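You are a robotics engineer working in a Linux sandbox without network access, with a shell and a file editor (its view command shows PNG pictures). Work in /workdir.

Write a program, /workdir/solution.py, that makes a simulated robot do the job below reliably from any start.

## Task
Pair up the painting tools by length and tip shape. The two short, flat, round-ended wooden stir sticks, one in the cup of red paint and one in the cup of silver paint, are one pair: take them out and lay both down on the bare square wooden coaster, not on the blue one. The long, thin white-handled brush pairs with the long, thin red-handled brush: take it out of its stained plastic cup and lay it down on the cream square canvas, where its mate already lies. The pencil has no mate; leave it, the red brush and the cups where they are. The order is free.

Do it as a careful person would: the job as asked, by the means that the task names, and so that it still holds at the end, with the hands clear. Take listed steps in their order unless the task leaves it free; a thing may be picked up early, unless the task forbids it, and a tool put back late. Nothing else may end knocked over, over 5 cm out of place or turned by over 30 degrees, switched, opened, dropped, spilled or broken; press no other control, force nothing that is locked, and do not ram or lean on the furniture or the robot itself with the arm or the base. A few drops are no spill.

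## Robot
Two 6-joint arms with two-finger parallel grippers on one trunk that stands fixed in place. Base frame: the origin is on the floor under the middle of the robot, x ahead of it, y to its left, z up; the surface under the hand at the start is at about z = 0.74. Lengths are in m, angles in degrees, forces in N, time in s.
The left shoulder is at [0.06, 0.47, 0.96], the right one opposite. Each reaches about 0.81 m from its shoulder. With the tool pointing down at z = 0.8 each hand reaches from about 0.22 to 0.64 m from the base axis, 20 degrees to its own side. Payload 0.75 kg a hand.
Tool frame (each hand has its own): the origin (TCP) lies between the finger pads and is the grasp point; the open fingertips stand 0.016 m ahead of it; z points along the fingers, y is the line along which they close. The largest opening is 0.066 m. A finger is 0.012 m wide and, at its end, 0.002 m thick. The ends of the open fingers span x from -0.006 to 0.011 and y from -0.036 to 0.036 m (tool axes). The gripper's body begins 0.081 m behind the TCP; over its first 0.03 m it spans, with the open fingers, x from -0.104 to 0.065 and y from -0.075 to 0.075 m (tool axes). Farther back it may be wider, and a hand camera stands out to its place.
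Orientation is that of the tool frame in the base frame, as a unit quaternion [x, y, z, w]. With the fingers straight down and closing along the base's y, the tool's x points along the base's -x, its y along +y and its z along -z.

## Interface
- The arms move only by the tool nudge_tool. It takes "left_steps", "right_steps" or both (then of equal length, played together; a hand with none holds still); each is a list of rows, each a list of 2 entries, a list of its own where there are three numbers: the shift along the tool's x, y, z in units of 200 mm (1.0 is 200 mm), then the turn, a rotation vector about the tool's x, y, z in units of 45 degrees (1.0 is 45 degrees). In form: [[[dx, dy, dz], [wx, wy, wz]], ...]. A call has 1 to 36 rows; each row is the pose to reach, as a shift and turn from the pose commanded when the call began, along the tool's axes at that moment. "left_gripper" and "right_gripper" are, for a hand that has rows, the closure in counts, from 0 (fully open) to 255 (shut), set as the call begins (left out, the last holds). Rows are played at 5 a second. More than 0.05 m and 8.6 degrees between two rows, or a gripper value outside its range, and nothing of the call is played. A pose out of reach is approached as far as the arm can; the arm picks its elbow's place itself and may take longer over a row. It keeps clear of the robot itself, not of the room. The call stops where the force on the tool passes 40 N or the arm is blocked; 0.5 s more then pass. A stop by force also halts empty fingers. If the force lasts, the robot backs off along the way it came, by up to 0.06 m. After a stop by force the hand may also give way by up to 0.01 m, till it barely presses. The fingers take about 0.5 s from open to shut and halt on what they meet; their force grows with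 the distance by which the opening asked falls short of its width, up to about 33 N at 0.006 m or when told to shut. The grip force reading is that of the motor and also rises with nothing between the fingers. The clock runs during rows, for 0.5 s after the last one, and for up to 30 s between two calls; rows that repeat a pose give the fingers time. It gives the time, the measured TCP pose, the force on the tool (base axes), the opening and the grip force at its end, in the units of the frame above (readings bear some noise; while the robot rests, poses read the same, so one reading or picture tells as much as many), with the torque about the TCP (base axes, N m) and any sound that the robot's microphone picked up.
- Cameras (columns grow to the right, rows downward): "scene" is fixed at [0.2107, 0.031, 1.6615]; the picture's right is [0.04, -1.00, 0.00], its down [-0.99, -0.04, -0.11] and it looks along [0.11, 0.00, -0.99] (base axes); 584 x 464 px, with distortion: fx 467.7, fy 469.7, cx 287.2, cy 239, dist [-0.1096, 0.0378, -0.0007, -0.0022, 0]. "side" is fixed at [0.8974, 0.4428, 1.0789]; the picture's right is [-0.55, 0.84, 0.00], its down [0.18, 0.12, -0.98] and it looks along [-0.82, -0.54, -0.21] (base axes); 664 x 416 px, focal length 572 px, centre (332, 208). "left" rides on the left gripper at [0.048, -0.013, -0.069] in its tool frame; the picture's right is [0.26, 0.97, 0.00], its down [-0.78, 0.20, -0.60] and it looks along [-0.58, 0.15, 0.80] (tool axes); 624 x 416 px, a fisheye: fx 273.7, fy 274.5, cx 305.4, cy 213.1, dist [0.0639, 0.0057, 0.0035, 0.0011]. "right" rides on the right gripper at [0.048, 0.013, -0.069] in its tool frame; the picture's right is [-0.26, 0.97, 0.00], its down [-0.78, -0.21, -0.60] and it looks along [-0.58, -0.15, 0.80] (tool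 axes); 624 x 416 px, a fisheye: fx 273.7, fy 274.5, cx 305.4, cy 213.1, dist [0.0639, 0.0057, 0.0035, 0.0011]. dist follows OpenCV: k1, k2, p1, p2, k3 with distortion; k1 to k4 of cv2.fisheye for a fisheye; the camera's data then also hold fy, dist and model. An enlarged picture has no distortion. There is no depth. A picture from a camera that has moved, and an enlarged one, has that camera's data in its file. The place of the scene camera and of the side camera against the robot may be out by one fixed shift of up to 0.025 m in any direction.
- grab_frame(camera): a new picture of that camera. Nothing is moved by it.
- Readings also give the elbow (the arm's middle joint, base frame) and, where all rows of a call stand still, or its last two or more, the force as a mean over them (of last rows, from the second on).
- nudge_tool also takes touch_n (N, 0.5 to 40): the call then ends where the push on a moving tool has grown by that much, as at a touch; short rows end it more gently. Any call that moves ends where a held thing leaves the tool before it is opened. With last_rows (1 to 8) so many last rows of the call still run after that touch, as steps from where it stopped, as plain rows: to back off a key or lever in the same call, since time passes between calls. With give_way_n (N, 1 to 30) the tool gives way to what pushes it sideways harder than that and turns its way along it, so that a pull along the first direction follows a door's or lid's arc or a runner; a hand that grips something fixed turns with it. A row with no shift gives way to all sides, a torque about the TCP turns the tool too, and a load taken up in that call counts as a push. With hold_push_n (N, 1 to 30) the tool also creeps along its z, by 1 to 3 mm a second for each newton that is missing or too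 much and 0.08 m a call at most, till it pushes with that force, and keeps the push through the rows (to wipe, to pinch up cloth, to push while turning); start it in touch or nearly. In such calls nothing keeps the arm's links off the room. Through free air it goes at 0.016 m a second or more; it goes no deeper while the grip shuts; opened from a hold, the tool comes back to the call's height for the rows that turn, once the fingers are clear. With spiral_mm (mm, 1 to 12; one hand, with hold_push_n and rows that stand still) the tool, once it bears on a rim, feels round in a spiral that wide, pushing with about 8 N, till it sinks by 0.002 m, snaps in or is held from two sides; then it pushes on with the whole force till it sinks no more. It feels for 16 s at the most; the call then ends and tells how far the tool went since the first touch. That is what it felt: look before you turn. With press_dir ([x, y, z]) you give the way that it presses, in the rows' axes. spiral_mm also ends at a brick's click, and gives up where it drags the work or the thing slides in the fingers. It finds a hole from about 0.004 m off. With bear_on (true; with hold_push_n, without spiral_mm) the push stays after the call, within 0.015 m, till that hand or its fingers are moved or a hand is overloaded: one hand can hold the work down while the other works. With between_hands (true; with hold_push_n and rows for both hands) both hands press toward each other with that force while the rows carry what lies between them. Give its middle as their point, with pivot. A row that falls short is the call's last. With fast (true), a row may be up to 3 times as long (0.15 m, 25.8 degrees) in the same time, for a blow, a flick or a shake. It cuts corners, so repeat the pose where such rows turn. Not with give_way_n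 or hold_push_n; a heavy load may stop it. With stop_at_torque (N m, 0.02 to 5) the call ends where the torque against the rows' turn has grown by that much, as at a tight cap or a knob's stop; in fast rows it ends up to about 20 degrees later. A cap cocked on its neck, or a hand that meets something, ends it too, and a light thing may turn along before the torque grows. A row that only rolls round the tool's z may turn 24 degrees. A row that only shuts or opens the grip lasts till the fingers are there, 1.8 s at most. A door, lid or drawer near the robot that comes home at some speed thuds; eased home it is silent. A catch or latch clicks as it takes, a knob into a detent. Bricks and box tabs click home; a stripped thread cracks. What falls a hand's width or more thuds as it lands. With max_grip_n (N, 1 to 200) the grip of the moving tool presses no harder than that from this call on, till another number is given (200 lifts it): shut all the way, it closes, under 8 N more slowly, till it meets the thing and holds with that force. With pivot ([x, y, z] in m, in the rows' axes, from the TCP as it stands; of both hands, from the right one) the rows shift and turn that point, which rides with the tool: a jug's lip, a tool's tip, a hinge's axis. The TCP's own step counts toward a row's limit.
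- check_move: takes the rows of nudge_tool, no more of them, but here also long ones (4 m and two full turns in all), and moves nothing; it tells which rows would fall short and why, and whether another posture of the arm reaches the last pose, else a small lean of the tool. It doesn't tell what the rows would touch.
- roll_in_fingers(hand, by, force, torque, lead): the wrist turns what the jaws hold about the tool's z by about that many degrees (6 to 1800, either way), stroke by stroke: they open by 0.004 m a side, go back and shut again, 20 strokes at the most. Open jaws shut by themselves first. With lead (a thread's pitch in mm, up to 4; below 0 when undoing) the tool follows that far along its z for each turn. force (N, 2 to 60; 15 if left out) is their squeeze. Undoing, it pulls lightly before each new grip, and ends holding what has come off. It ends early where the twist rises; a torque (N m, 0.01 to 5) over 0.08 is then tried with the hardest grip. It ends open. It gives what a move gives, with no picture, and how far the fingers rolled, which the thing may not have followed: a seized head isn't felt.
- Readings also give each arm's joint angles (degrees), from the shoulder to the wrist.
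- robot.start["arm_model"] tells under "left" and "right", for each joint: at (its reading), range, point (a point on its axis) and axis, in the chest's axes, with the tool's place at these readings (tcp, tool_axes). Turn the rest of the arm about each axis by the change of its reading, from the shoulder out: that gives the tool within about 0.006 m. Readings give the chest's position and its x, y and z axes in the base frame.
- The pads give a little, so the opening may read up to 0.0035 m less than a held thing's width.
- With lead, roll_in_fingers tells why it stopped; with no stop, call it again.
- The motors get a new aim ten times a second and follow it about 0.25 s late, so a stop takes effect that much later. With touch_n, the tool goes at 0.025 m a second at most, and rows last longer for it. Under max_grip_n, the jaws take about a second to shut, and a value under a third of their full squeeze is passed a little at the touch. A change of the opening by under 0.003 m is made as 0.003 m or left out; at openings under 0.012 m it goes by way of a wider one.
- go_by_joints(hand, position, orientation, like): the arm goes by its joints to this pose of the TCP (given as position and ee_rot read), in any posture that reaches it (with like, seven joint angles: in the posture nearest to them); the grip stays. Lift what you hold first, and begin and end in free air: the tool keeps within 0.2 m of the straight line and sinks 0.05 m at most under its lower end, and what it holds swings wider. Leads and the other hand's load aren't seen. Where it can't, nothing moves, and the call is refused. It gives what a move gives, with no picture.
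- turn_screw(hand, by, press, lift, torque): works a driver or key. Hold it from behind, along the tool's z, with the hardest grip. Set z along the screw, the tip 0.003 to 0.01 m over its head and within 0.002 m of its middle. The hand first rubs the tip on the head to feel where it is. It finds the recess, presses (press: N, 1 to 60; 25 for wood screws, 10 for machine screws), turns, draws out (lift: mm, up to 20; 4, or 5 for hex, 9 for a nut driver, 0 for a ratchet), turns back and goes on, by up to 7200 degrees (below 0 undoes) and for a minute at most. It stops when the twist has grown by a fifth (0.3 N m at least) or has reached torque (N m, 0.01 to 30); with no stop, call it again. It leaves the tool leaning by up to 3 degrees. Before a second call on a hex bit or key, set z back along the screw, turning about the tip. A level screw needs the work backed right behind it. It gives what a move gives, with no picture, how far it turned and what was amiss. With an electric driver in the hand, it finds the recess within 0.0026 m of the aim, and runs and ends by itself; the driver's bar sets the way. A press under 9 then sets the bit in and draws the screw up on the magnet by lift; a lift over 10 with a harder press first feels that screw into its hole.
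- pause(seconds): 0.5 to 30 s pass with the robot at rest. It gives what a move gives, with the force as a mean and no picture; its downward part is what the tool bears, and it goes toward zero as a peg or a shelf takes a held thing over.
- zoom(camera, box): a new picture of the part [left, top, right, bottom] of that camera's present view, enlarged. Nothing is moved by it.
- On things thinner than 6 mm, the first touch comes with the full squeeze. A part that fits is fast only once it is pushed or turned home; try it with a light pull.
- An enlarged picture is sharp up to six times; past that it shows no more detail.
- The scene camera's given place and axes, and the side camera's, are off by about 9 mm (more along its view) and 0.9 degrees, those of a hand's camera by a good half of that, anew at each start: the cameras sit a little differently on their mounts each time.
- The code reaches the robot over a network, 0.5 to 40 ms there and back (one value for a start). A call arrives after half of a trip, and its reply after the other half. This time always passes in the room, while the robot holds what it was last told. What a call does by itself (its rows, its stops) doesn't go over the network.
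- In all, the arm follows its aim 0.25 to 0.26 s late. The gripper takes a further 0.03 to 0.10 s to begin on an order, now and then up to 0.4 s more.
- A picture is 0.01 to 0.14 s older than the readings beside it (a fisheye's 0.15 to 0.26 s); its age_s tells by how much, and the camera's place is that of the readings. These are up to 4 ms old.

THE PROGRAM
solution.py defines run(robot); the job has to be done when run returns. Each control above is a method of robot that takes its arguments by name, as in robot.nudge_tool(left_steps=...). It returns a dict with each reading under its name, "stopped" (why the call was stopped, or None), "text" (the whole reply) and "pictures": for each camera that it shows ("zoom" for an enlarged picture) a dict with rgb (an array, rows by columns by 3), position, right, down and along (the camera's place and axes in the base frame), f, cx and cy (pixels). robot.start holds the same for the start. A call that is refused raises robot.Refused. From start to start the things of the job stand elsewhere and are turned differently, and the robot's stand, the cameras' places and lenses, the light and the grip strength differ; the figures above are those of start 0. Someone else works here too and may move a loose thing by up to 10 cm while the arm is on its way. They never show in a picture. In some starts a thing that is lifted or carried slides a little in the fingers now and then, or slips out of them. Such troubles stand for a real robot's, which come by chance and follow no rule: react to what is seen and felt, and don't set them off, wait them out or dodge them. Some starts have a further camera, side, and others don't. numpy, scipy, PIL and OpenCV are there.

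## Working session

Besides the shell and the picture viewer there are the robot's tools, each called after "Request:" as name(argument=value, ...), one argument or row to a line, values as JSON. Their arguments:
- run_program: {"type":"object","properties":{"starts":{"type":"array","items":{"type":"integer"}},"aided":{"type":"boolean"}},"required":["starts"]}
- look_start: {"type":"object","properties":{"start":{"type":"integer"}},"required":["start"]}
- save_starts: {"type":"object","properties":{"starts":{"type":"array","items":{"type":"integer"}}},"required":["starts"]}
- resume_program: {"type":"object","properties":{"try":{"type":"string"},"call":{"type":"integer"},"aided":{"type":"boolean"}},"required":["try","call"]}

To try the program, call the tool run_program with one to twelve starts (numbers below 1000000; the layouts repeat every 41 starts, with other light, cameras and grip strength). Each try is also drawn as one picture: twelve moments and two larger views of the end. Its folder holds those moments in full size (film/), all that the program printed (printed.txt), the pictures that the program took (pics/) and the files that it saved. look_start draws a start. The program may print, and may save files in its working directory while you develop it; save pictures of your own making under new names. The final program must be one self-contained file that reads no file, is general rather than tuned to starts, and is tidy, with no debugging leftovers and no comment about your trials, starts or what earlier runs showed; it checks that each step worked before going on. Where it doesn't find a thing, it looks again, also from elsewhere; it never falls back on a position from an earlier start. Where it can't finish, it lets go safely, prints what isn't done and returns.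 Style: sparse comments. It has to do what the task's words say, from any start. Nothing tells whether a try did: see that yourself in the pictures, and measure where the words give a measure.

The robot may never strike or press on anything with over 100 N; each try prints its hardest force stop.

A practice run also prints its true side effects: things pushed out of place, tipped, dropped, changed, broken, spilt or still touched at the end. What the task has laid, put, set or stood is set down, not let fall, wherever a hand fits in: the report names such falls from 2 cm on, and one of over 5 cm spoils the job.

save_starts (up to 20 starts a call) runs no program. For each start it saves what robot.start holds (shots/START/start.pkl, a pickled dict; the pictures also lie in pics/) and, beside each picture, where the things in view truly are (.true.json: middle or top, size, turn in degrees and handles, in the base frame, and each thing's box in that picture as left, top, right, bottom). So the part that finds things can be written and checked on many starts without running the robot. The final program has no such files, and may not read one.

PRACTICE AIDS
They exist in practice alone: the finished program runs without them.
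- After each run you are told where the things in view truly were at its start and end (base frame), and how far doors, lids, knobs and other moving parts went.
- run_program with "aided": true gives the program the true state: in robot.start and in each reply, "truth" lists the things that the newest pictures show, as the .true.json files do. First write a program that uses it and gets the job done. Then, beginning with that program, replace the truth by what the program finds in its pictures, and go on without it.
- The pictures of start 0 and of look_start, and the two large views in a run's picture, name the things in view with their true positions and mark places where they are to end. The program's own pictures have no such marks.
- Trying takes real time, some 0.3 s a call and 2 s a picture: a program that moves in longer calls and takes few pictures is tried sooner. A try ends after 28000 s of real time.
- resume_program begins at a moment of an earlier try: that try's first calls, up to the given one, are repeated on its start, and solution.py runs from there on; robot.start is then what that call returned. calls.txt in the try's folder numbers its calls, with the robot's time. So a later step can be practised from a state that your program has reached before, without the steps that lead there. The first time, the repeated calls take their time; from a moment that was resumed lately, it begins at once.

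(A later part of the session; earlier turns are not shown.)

```bash
cd /workdir; ls; ls dev; ls runs | tail -30; wc -l dev/*.py; cat dev/build.sh; cat /tmp/x.py
```

```text
dev
pics
runs
shots
solution.py
start0
a.txt
b.txt
base0.py
build.sh
dbg.py
dims.py
exp2.py
exp3.py
find.py
fing.py
fing2.py
fit.py
geom.py
hov.py
ident.py
ident0.pkl
ident1.pkl
ident10.pkl
ident15.pkl
ident2.pkl
ident4.pkl
job.py
lg.sh
m1.png
m2.png
mont.py
mounts.pkl
old
plan.py
sm.py
sub.py
t_fit.py
t_hov2.py
t_hover.py
t_lib.py
t_scene.py
v.py
004_start15
004_start2
004_start4
005_start0
006_start1
006_start2
006_start3
006_start4
006_start5
006_start6
007_start7
008_start7
008_start8
008_start9
009_start10
009_start11
009_start12
009_start13
009_start14
009_start15
010_start16
010_start17
010_start18
010_start19
010_start20
010_start21
010_start22
010_start23
010_start24
010_start25
    13 dev/base0.py
    57 dev/dbg.py
    34 dev/dims.py
    63 dev/exp2.py
    82 dev/exp3.py
   289 dev/find.py
    20 dev/fing.py
    47 dev/fing2.py
   393 dev/fit.py
   177 dev/geom.py
     8 dev/hov.py
    66 dev/ident.py
   361 dev/job.py
    17 dev/mont.py
   199 dev/plan.py
    10 dev/sm.py
     4 dev/sub.py
    34 dev/t_fit.py
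    26 dev/t_hov2.py
    35 dev/t_hover.py
    23 dev/t_lib.py
    21 dev/t_scene.py
     5 dev/v.py
  1984 total
#!/bin/bash
# build.sh dev [extra.py]  |  build.sh final
cd /workdir
if [ "$1" = final ]; then cat dev/{geom,fit,find,plan,job}.py | grep -vE '^\s*(LOG|KEEP|SURVEY|TRUTH)\(' > solution.py
else cat dev/{geom,fit,find,plan,job}.py $2 dev/dbg.py > solution.py; fi
python3 -m py_compile solution.py && wc -l solution.py; rm -rf __pycache__


def run(robot):
    for k in range(1):
        robot.zoom(camera='left', box=[200, 60, 420, 280])
        robot.grab_frame(camera='left')
        robot.zoom(camera='scene', box=[270, 230, 370, 330])
```

```bash
cd /workdir; cat dev/geom.py dev/fit.py
```

```text
"""Lays the two stir sticks on the wooden coaster and the white brush on the canvas."""
import contextlib
import copy
from collections import namedtuple

import cv2
import numpy as np
from scipy import ndimage
from scipy.spatial import cKDTree
from scipy.spatial.transform import Rotation

UP = np.array([0.0, 0.0, 1.0])
TABLE = 0.74
OPEN = 0.066
FINGER_TIP = 0.016


def unit(v):
    v = np.asarray(v, float)
    return v / np.maximum(np.linalg.norm(v, axis=-1, keepdims=True), 1e-12)


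def heading(degrees):
    a = np.radians(degrees)
    return np.stack([np.cos(a), np.sin(a), 0.0 * a], -1)


def bearing(v):
    return float(np.degrees(np.arctan2(v[1], v[0])))


def wrap(degrees, period=360.0):
    return (degrees + period / 2) % period - period / 2


def turn(vector):
    return Rotation.from_rotvec(vector).as_matrix()


def turn_vector(matrix):
    return Rotation.from_matrix(matrix).as_rotvec()


def levelling(normal):
    """The smallest turn that sets normal upright."""
    axis = np.cross(normal, UP)
    return turn(unit(axis) * np.arctan2(np.linalg.norm(axis), normal[2]))


def lattice(xs, ys, zs):
    return np.array([(x, y, z) for x in xs for y in ys for z in zs])


def ramp(value, zero, one):
    return np.clip((value - zero) / (one - zero), 0.0, 1.0)


def tool_axes(azimuth, tilt):
    """Fingers down, the hand facing azimuth, then swung forward by tilt."""
    f, t = heading(azimuth), np.radians(tilt)
    z = f * np.sin(t) - UP * np.cos(t)
    x = -f * np.cos(t) - UP * np.sin(t)
    return np.column_stack([x, np.cross(z, x), z])


class View:
    """A picture with its camera model."""

    def __init__(self, picture):
        self.rgb = np.asarray(picture["rgb"], np.float32)
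        self.h, self.w = self.rgb.shape[:2]
        self.origin = np.array(picture["position"], float)
        u, _, vt = np.linalg.svd(np.column_stack([picture[k] for k in ("right", "down", "along")]))
        self.axes = u @ vt
        self.f = np.array([picture["f"], picture.get("fy", picture["f"])], float)
        self.c = np.array([picture["cx"], picture["cy"]], float)
        self.fisheye = picture.get("model") == "fisheye"
        self.dist = None if picture.get("dist") is None else np.array(picture["dist"], float)

    def project(self, points):
        q = (np.asarray(points, float) - self.origin) @ self.axes
        k = self.dist
        if self.fisheye:
            r = np.maximum(np.hypot(q[..., 0], q[..., 1]), 1e-9)
            a = np.arctan2(r, q[..., 2])
            s = np.minimum(a * a, 3.0)
            xy = q[..., :2] * (a * (1 + s * (k[0] + s * (k[1] + s * (k[2] + s * k[3])))) / r)[..., None]
        else:
            xy = q[..., :2] / np.maximum(q[..., 2:], 1e-4)
            if k is not None:
                x, y = xy[..., 0], xy[..., 1]
                s = np.minimum(x * x + y * y, 2.0)
                g = 1 + s * (k[0] + s * (k[1] + s * k[4]))
                xy = np.stack([x * g + 2 * k[2] * x * y + k[3] * (s + 2 * x * x),
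                               y * g + k[2] * (s + 2 * y * y) + 2 * k[3] * x * y], -1)
        return xy * self.f + self.c

    def at_height(self, point, z):
        """Where the line of sight through point meets the level z."""
        return self.origin + (point - self.origin) * (z - self.origin[2]) / (point[2] - self.origin[2])

    def inside(self, pixels, margin=1.0):
        x, y = pixels[..., 0], pixels[..., 1]
        return (x >= margin) & (y >= margin) & (x <= self.w - 1 - margin) & (y <= self.h - 1 - margin)


def sample(image, pixels):
    shape = pixels.shape[:-1]
    flat = np.clip(pixels.reshape(-1, 2), -1e4, 1e4).astype(np.float32)
    count = len(flat)
    flat = np.resize(flat, (-(-count // 512), 512, 2))
    out = cv2.remap(image, flat, None, cv2.INTER_LINEAR, borderMode=cv2.BORDER_REPLICATE)
    return out.reshape((-1,) + image.shape[2:])[:count].reshape(shape + image.shape[2:])


class Reach:
    """Closed-form joint angles of one arm, elbow up."""

    def __init__(self, model, chest):
        points = np.array(model["point"], float) + chest
        self.shoulder = points[1]
        upper, fore = points[3] - points[1], points[5] - points[3]
        self.upper, self.fore = np.linalg.norm(upper), np.linalg.norm(fore)
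        self.span = self.upper + self.fore - 0.004
        self.hand = np.linalg.norm(np.array(model["tcp"]) + chest - points[5])
        self.crank = model["at"][3] - np.degrees(np.arccos(unit(upper) @ unit(fore)))
        self.limits = np.array(model["range"], float)[[1, 3, 4, 5, 6]]

    def solve(self, p, axes):
        """Gives the joint angles from the shoulder's pitch on, the elbow and the wrist."""
        wrist = p - self.hand * axes[:, 2]
        w = wrist - self.shoulder
        cosine = (w @ w - self.upper ** 2 - self.fore ** 2) / (2 * self.upper * self.fore)
        bend = np.arccos(np.clip(cosine, -1, 1))
        a1 = np.arctan2(np.hypot(w[0], w[1]), w[2]) - np.arctan2(
            self.fore * np.sin(bend), self.upper + self.fore * np.cos(bend))
        out = unit([w[0], w[1], 0.0])
        side = np.array([-out[1], out[0], 0.0])
        along = out * np.sin(a1 + bend) + UP * np.cos(a1 + bend)
        under = out * np.cos(a1 + bend) - UP * np.sin(a1 + bend)
        z = axes[:, 2]
        twist = np.arctan2(z @ side, z @ under)
        hinge = side * np.cos(twist) - under * np.sin(twist)
        angles = np.degrees([a1, bend, twist, np.arccos(np.clip(z @ along, -1, 1)),
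                             np.arctan2(hinge @ axes[:, 0], hinge @ axes[:, 1])])
        angles += [-self.crank, self.crank, 0, 0, 0]
        return angles, self.shoulder + self.upper * (out * np.sin(a1) + UP * np.cos(a1)), wrist

    def margin(self, q, wrist):
        """Degrees left to the nearest joint limit or straight wrist; 1.5 mm of reach count as one."""
        room = np.minimum(q - self.limits[:, 0], self.limits[:, 1] - q)
        return min(room[0] * 2, *room[1:], q[3] - 4, 1 + (self.span - np.linalg.norm(wrist - self.shoulder)) / 0.0015)

    def ease(self, p, axes):
        """Draws a pose in toward the shoulder, at its height, until it is within reach."""
        w = p - self.hand * axes[:, 2] - self.shoulder
        excess = np.hypot(w[0], w[1]) - np.sqrt(max(self.span ** 2 - w[2] ** 2, 0.01))
        return p - unit(w * [1, 1, 0]) * max(excess, 0.0), axes

    def split(self, p, axes):
        """Orientation as a swing from straight down and a heading counted from the arm's plane."""
        z = axes[:, 2]
        swing = np.cross(-UP, z)
        swing = unit(swing) * np.arctan2(np.linalg.norm(swing), -z[2])
        facing = bearing(-(turn(-swing) @ axes)[:, 0])
        plane = bearing(p - self.hand * z - self.shoulder)
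        return swing, plane + wrap(facing - plane)

    def path(self, p0, axes0, p1, axes1, step=0.03, angle=7.0):
        s0, h0 = self.split(p0, axes0)
        s1, h1 = self.split(p1, axes1)
        if np.linalg.norm(turn_vector(axes0.T @ axes1)) < 0.3:
            h1 = h0 + wrap(h1 - h0)
        swept = abs(h1 - h0) + np.degrees(np.linalg.norm(s1 - s0))
        n = int(max(1, np.ceil(np.linalg.norm(p1 - p0) / step), np.ceil(swept / angle)))
        return [(p0 + (p1 - p0) * t, turn(s0 + (s1 - s0) * t) @ tool_axes(h0 + (h1 - h0) * t, 0))
                for t in np.arange(1, n + 1) / n]


def balanced(rgb):
    """Colours relative to the white table cover."""
    pixels = rgb[::3, ::3].reshape(-1, 3)
    dim = pixels.min(1)
    bright = pixels[dim >= 0.75 * np.percentile(dim, 93)]
    return (rgb / np.maximum(np.median(bright, 0), 1.0)).astype(np.float32)


def tints(image):
    """Brightness, red over green and green over blue."""
    total = image.sum(-1) / 3 + 0.05
    return image.mean(-1), (image[..., 0] - image[..., 1]) / total, (image[..., 1] - image[..., 2]) / total


def wooden(image):
    light, red, yellow = tints(image)
    tan = (ramp(red + yellow, 0.12, 0.22) * ramp(yellow - 0.35 * red, 0.0, 0.06)
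           * ramp(red - 0.15 * yellow, -0.02, 0.03) * ramp(light, 0.12, 0.22))
    overexposed = ramp(image[..., 0], 0.95, 0.99) * ramp(yellow, 0.04, 0.1)
    return np.maximum(tan, overexposed)


def reddish(image):
    light, red, yellow = tints(image)
    return ramp(red - np.abs(yellow), 0.15, 0.45) * ramp(light, 0.04, 0.1)


def neutral(image):
    _, red, yellow = tints(image)
    return ramp(np.abs(red) + np.abs(yellow), 0.26, 0.14)


def pale(image):
    return neutral(image) * ramp(image.mean(-1), 0.45, 0.65)


def grey(image):
    return neutral(image) * ramp(image.mean(-1), 0.92, 0.8) * ramp(image.mean(-1), 0.12, 0.22)


def dark(image):
    return ramp(image.max(-1), 0.7, 0.4)


def sooty(image):
    return dark(image) * (1 - reddish(image))


def purple(image):
    _, red, yellow = tints(image)
    return ramp(np.minimum(red, -yellow), 0.0, 0.08) * (1 - reddish(image))


def grain_of(gx, gy, faint):
    """Edge directions as doubled angles, with strong and weak edges counting alike."""
    xx, yy, xy = (gx ** 2).sum(2), (gy ** 2).sum(2), (gx * gy).sum(2)
    return np.dstack([xx - yy, 2 * xy]) / (xx + yy + faint ** 2)[..., None]


def grain_along(tangents):
    return np.stack([tangents[..., 1] ** 2 - tangents[..., 0] ** 2, -2 * tangents[..., 0] * tangents[..., 1]], -1)


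class Edges:
    """The edges of a view, and outlines fitted to them."""

    def __init__(self, view, hidden=None, faint=0.022):
        self.view, self.faint = view, faint
        self.sharp = balanced(view.rgb)
        self.image = cv2.GaussianBlur(self.sharp, (0, 0), 1.0)
        self.hidden = np.zeros((view.h, view.w), np.float32) if hidden is None else hidden.astype(np.float32)
        self.gx = cv2.Sobel(self.image, cv2.CV_32F, 1, 0) / 8
        self.gy = cv2.Sobel(self.image, cv2.CV_32F, 0, 1) / 8
        self.grain = grain_of(self.gx, self.gy, faint) * (1 - self.hidden)[..., None]

    def trace(self, points, tangents):
        p = self.view.project(points)
        return p, unit(self.view.project(points + 2e-4 * tangents) - p)

    def open_at(self, p):
        return self.view.inside(p, 3) & (sample(self.hidden, p) < 0.05)

    def shows(self, colour, points):
        """How much of what is seen at these points has this colour."""
        p = self.view.project(points)
        return share(np.where(self.open_at(p), colour(sample(self.image, p)), np.nan))

    def scan(self, shape, seeds, anchor, radius, keep=5, step=3):
        """Slides each seed across the picture. Gives the best seeds with their shifts."""
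        view = self.view
        scale = view.f[0] / ((anchor - view.origin) @ view.axes[:, 2])
        n = int(np.clip(radius * scale, step, 240) / step)
        pad = 2 * n * step + step
        grain = np.pad(cv2.GaussianBlur(self.grain, (0, 0), step * 0.8), ((pad, pad), (pad, pad), (0, 0)))
        scores = np.zeros((len(seeds), 2 * n + 1, 2 * n + 1), np.float32)
        for score, x in zip(scores, seeds):
            points, tangents, weights = shape(x, view.origin)
            p, t = self.trace(points, tangents)
            near = view.inside(p, -n * step)
            for (u, v), (a, b) in zip(np.rint(p[near]).astype(int) + pad, (grain_along(t) * weights[:, None])[near]):
                patch = grain[v - n * step:v + n * step + 1:step, u - n * step:u + n * step + 1:step]
                score += patch[..., 0] * a + patch[..., 1] * b
        best, which = scores.max(0), scores.argmax(0)
        rows, cols = np.nonzero(best == ndimage.maximum_filter(best, 5))
        return [(np.array(seeds[which[rows[k], cols[k]]], float),
                 view.axes[:, :2] @ [cols[k] - n, rows[k] - n] * step / scale)
                for k in np.argsort(-best[rows, cols])[:keep]]

    def rank(self, points, tangents, weights):
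        """Scores many placements of one outline at once."""
        p, t = self.trace(points, tangents)
        match = (sample(cv2.GaussianBlur(self.grain, (0, 0), 2.5), p) * grain_along(t)).sum(-1)
        return (match * self.view.inside(p)) @ weights

    def nearest(self, p, t, radius):
        normal = np.column_stack([-t[:, 1], t[:, 0]])
        offsets = np.arange(-radius - 0.5, radius + 0.6, 0.5)
        line = p[:, None] + normal[:, None] * offsets[:, None]
        slope = sum(sample(self.gx, line + k * t[:, None]) * normal[:, None, :1]
                    + sample(self.gy, line + k * t[:, None]) * normal[:, None, 1:] for k in (-2.0, 0.0, 2.0)) / 3
        size = np.linalg.norm(slope, axis=2)
        before, here, after = size[:, :-2], size[:, 1:-1], size[:, 2:]
        merit = (here >= before) * (here > after) * here / (here + 2 * self.faint)
        i, k = np.arange(len(p)), (merit * np.exp(-0.6 * (offsets[1:-1] / radius) ** 2)).argmax(1)
        fine = 0.25 * (before[i, k] - after[i, k]) / np.minimum(before[i, k] - 2 * here[i, k] + after[i, k], -1e-9)
        return normal, offsets[1:-1][k] + np.clip(fine, -0.5, 0.5), ramp(merit[i, k], 0.12, 0.4)

    def refine(self, shape, x, spread, radii=(9, 6, 4, 3, 2.5, 2.5)):
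        """Gives the fitted parameters, a score and how well each point lies on an edge (nan if hidden)."""
        x, eye = np.array(x, float), self.view.origin
        for radius in radii:
            points, tangents, weights = shape(x, eye)
            p, t = self.trace(points, tangents)
            normal, offset, trust = self.nearest(p, t, radius)
            trust = trust * weights * self.open_at(p)
            jacobian = np.column_stack([((self.view.project(shape(x + d, eye)[0]) - p) * normal).sum(1) / 0.01
                                        for d in np.diag(spread * 0.01)])
            move, soft = np.zeros(len(x)), max(0.8, radius / 3.5)
            for k in range(4):
                miss = offset - jacobian @ move
                w = trust / (1 + (miss / soft) ** 2 * (k > 0)) / (2.0 * soft) ** 2
                move = np.linalg.solve(jacobian.T @ (w[:, None] * jacobian) + np.eye(len(x)),
                                       jacobian.T @ (w * offset) - x / spread)
            x = x + move * spread
        points, tangents, weights = shape(x, eye)
        p, t = self.trace(points, tangents)
        _, offset, trust = self.nearest(p, t, 3.0)
        support = np.where(self.open_at(p), trust * np.exp(-0.5 * (offset / 1.5) ** 2), np.nan)
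        return x, float(np.nansum(support * weights) - 0.5 * np.sum((x / spread) ** 2)), support


def share(support):
    seen = np.isfinite(support)
    return float(support[seen].mean()) if seen.sum() >= 4 else 0.0


Surface = namedtuple("Surface", "name side top colour")
COASTER = Surface("wooden coaster", 0.095, TABLE + 0.006, wooden)
CANVAS = Surface("canvas", 0.2, TABLE + 0.036, pale)

Cup = namedtuple("Cup", "radius height bead")
PAPER_CUP, PLASTIC_CUP = Cup(0.028, 0.055, 0.001), Cup(0.027, 0.06, 0.001)


class Stick:
    """The build of a tool, measured from its clean end, and how it leans in a cup."""

    flat, length, half_thick = True, 0.114, 0.001
    profile = ([0.0, 0.114], [0.00475, 0.00475])
    cup, tilt, middle, in_view = PAPER_CUP, 36.0, (0.0175, 0.051), 0.058
    grip, spacing, goal = 0.02, 0.026, COASTER
    clean, marked = np.linspace(0.004, 0.05, 12), np.linspace(0.08, 0.108, 12)

    def __init__(self, name, handle, mark, paint):
        self.name, self.handle, self.mark, self.paint = name, handle, mark, paint

    def outline(self, tip, axes, eye, length):
        """axes: x from the clean end toward the other, y across, z out of the upper face."""
        ends = [(tip, -1.0)] + ([(tip + axes[:, 0] * self.length, 1.0)] if length >= self.length and self.flat else [])
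        s = np.linspace(0.005, min(length, self.length - 0.005), int(length / 0.0025))
        half, wide = np.interp(s, *self.profile)[:, None], self.profile[1][0]
        spine = tip + s[:, None] * axes[:, 0]
        across = axes[:, 1] if self.flat else unit(np.cross(eye - tip, axes[:, 0]))
        points = [spine + across * half, spine - across * half]
        tangents = [np.tile(axes[:, 0], (2 * len(s), 1))]
        outward = [np.tile(across, (len(s), 1)), np.tile(-across, (len(s), 1))]
        a = np.radians(np.linspace(-66, 66, 7))[:, None]
        for end, sign in ends:
            out, deep = (sign * axes[:, 0], 0.0045) if self.flat else (unit(np.cross(eye - tip, across)), wide)
            points.append(end - sign * axes[:, 0] * deep + out * deep * np.cos(a) + across * wide * np.sin(a))
            tangents.append(unit(across * wide * np.cos(a) - out * deep * np.sin(a)))
            outward.append(out * wide * np.cos(a) + across * deep * np.sin(a))
        points, outward = np.vstack(points), np.vstack(outward)
        if self.flat:
            sight = unit(eye - points)
            lean = -(sight * unit(outward)).sum(1) * np.sign(sight @ axes[:, 2])
            points = points + np.clip(lean * 30, -1, 1)[:, None] * self.half_thick * axes[:, 2]
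        return points, np.vstack(tangents), np.r_[np.ones(2 * len(s)), np.full(len(points) - 2 * len(s), 2.0)]


class Brush(Stick):
    flat, length, half_thick = False, 0.16, 0.004
    profile = ([0.0, 0.01, 0.03, 0.05, 0.07, 0.09, 0.094, 0.148, 0.16],
               [0.0024, 0.0029, 0.0035, 0.0039, 0.004, 0.004, 0.0038, 0.0033, 0.001])
    cup, tilt, middle, in_view = PLASTIC_CUP, 30.0, (0.0253, 0.074), 0.116
    grip, spacing, goal = 0.05, 0.045, CANVAS
    clean, marked = np.linspace(0.008, 0.08, 12), np.linspace(0.096, 0.114, 8)


TOOLS = (Brush("white brush", pale, dark, purple),
         Stick("silver stir stick", wooden, grey, sooty),
         Stick("red stir stick", wooden, reddish, reddish))


class Rod:
    """Where a tool is: its clean end, its axes and the middle of its cup's rim, if it stands in one."""

    def __init__(self, tool, tip, axes, rim=None, upright=np.eye(3)):
        self.tool, self.tip, self.axes, self.rim, self.upright = tool, tip, axes, rim, upright
        self.standing = rim is not None
        self.middle = self.at(tool.length / 2)

    @staticmethod
    def through(tool, middle, azimuth, slope, rim=None):
        axes = turn(UP * np.radians(azimuth)) @ turn([0.0, np.radians(slope), 0.0])
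        return Rod(tool, middle - axes[:, 0] * tool.length / 2, axes, rim)

    @staticmethod
    def leaning(tool, place, azimuth):
        foot = np.r_[place[:2], TABLE]
        middle = foot - heading(azimuth) * tool.middle[0] + UP * tool.middle[1]
        return Rod.through(tool, middle, azimuth, 90 - tool.tilt, foot + UP * tool.cup.height)

    def at(self, distance):
        return self.tip + np.multiply.outer(distance, self.axes[:, 0])

    def spine(self):
        return self.at(np.linspace(0, self.tool.length, 17))

    def extent(self):
        if not self.standing:
            return self.spine()
        return np.vstack([self.tip, self.rim + heading(np.arange(0, 360, 45)) * self.tool.cup.radius])

    def moved(self, x):
        pivot, spin = self.rim if self.standing else self.middle, turn(x[3:6])
        return Rod(self.tool, pivot + x[:3] + spin @ (self.tip - pivot), spin @ self.axes @ turn([x[6], 0.0, 0.0]),
                   pivot + x[:3] if self.standing else None, spin @ self.upright)

    def shape(self, x, eye):
        rod, tool = self.moved(x), self.tool
        points, tangents, weights = tool.outline(rod.tip, rod.axes, eye, tool.in_view if rod.standing else tool.length)
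        if rod.standing:
            ring, along, ones = rim_outline(rod.rim + x[7:10], rod.upright, tool.cup, x[10:12], eye)
            return np.vstack([points, ring]), np.vstack([tangents, along]), np.r_[weights, ones / 2]
        return points, tangents, weights

    def likeness(self, edges):
        """How well the colours along it suit the tool."""
        clean = edges.shows(self.tool.handle, self.at(self.tool.clean))
        if self.standing and self.tool.flat:
            return clean
        return min(clean, edges.shows(self.tool.mark, self.at(self.tool.marked)))


RIM_POINTS = 72


def rim_outline(centre, axes, cup, oval, eye):
    a = np.linspace(0, 2 * np.pi, RIM_POINTS // 2, endpoint=False)[:, None]
    ring = centre + (axes[:, 0] * np.cos(a) + axes[:, 1] * np.sin(a)) * (
        cup.radius + oval[0] * np.cos(2 * a) + oval[1] * np.sin(2 * a))
    along = axes[:, 1] * np.cos(a) - axes[:, 0] * np.sin(a)
    out = unit(np.cross(along, eye - ring)) * cup.bead
    return np.vstack([ring + out, ring - out]), np.vstack([along, along]), np.ones(RIM_POINTS)


def locate_rod(edges, rod, spread, angles):
    """Fits a tool, with its cup's rim, near where it is expected. Gives it and the support for the fit."""
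    eye, tool, angles = edges.view.origin, rod.tool, np.radians(np.broadcast_to(angles, 3))
    radius = 2.2 * spread[0] + 0.1 * angles[0]
    spread = np.r_[spread, angles, 0.12 if tool.flat else 1e-3]
    starts = []
    if rod.standing:
        spread = np.r_[spread, [0.0015] * 3, 0.001, 0.001]
        points, tangents, weights = tool.outline(rod.tip, rod.axes, eye, tool.in_view)
        spins = np.random.default_rng(0).normal(0, 1.3, (4000, 3)) * angles
        spins[:, 2] = wrap(spins[:, 2], 2 * np.pi)
        turns = Rotation.from_rotvec(spins).as_matrix().transpose(0, 2, 1)

        def rim(x, _):
            return rim_outline(rod.rim + x[:3], rod.upright, tool.cup, x[3:], eye)

        seeds = [np.r_[unit(rod.rim - eye) * d, 0, 0] for d in np.linspace(-0.7, 0.7, 7) * radius]
        for x, shift in edges.scan(rim, seeds, rod.rim, radius, keep=4):
            x[:3] += shift
            x = edges.refine(rim, x, np.r_[spread[:3] + 0.05 * angles[0], 0.001, 0.001], (6, 4, 3))[0]
            scores = edges.rank(rod.rim + x[:3] + (points - rod.rim) @ turns, tangents @ turns, weights)
            for k in np.argsort(0.3 * ((spins / angles) ** 2).sum(1) - scores)[:2]:
                starts.append(np.r_[x[:3], spins[k], np.zeros(4), turn(-2 * UP * spins[k, 2])[:2, :2] @ x[3:]])
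    else:
        seeds = [np.r_[unit(rod.middle - eye) * d * spread[2], rod.axes[:, 1] * b * angles[0] + UP * a * angles[2], 0]
                 for d in (-1.5, 0.0, 1.5) for a in np.linspace(-2, 2, 9) for b in (-1.2, 0.0, 1.2)]
        for x, shift in edges.scan(rod.shape, seeds, rod.middle, radius, keep=8):
            x[:3] += shift
            starts.append(x)
    fits = [edges.refine(rod.shape, x, spread) for x in starts]
    x, _, support = max(fits, key=lambda fit: fit[1] + 20 * rod.moved(fit[0]).likeness(edges))
    LOG('  rod', tool.name, x[:3] * 1e3, np.degrees(x[3:7]), share(support[:-RIM_POINTS] if rod.standing else support), share(support[-RIM_POINTS:]) if rod.standing else '', 'like', rod.moved(x).likeness(edges))
    if rod.standing:
        return rod.moved(x), min(share(support[:-RIM_POINTS]), 1.6 * share(support[-RIM_POINTS:]))
    LOG('    ends', np.round([share(support[-14:-7]), share(support[-7:])], 2))
    return rod.moved(x), min(share(support), share(support[-14:]) if tool.flat else 1.0)


class Square:
    """The coaster or the canvas, by the middle of its top."""

    def __init__(self, surface, centre, axes, marks=None):
        self.surface, self.centre, self.axes, self.marks = surface, centre, axes, marks or {}

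    def place(self, local):
        return self.centre + local @ self.axes.T

    def local(self, points):
        return (points - self.centre) @ self.axes

    def covers(self, points, border=0.0):
        return np.abs(self.local(points)[..., :2]).max(-1) < self.surface.side / 2 + border

    def spread(self, part, count=7):
        steps = np.linspace(-0.5, 0.5, count) * part * self.surface.side
        return self.place(lattice(steps, steps, (0.0,)))

    def moved(self, x):
        return Square(self.surface, self.centre + x[:3], turn(x[3:6]) @ self.axes, self.marks)

    def sides(self):
        outward = np.repeat(heading(np.arange(0, 360, 90)), 20, 0) @ self.axes.T
        tangents = np.cross(self.axes[:, 2], outward)
        steps = np.tile(np.linspace(-0.46, 0.46, 20), 4)[:, None]
        return self.centre + (outward / 2 + tangents * steps) * self.surface.side, tangents, outward

    def shape(self, x, eye):
        square = self.moved(x)
        points, tangents, outward = square.sides()
        facing = ((eye - self.centre) * outward).sum(1) > self.surface.side / 2
        drop = facing[:, None] * (self.surface.top - TABLE) * square.axes[:, 2]
        return points - drop, tangents, np.ones(len(points))


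def finger_mask(view, p, axes, gap):
    section = [(0.005, 0.002, FINGER_TIP), (0.013, 0.011, -0.014), (0.021, 0.028, -0.042)]
    mask = np.zeros((view.h, view.w), np.uint8)
    for side in (-1, 1):
        hull = np.vstack([lattice((-x, x), side * (gap / 2 + np.array([0.0, y])), (z,)) for x, y, z in section])
        pixels = np.clip(view.project(p + hull @ axes.T), -5e3, 5e3)
        cv2.fillConvexPoly(mask, cv2.convexHull(np.rint(pixels).astype(np.int32)), 1)
    return cv2.dilate(mask, np.ones((11, 11), np.uint8))


def fingertip_outline():
    points, tangents, y = [], [], OPEN / 2
    lines = (((0.005, y, FINGER_TIP), (-0.005, y, FINGER_TIP), 0.2, 5),
             ((0.005, y + 0.0008, FINGER_TIP), (0.0123, y + 0.01, -0.014), 0.05, 10),
             ((-0.005, y, FINGER_TIP), (-0.013, y + 0.0015, -0.014), 0.05, 10))
    for side in (-1, 1):
        for a, b, first, count in lines:
            a, b = np.multiply(a, (1, side, 1)), np.multiply(b, (1, side, 1))
            points += [a + (b - a) * t for t in np.linspace(first, 0.8, count)]
            tangents += [unit(b - a)] * count
    return np.array(points), np.array(tangents)


def fit_mount(view, p, axes):
    """How a hand camera lies against its stated place, seen from the open fingers: a shift and a turn in tool axes."""
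    points, tangents = fingertip_outline()
    eye = axes.T @ (view.origin - p)

    def shape(x, _):
        spin = turn(x[3:6])
        return p + ((points - eye - x[:3]) @ spin + eye) @ axes.T, tangents @ spin @ axes.T, np.ones(len(points))

    edges = Edges(view, faint=0.1)
    seeds = [np.r_[axes.T @ view.axes[:, 2] * d, np.zeros(3)] for d in np.arange(-0.021, 0.022, 0.003)]
    fits = []
    for x, shift in edges.scan(shape, seeds, p + axes[:, 2] * FINGER_TIP, 0.014, step=2):
        x[:3] -= axes.T @ shift
        fits.append(edges.refine(shape, x, np.repeat([0.006, 0.007], 3), (5, 4, 3, 2.5, 2.5)))
    x, _, support = max(fits, key=lambda fit: fit[1])
    return x, min(share(half) for half in np.split(support, 2))
```

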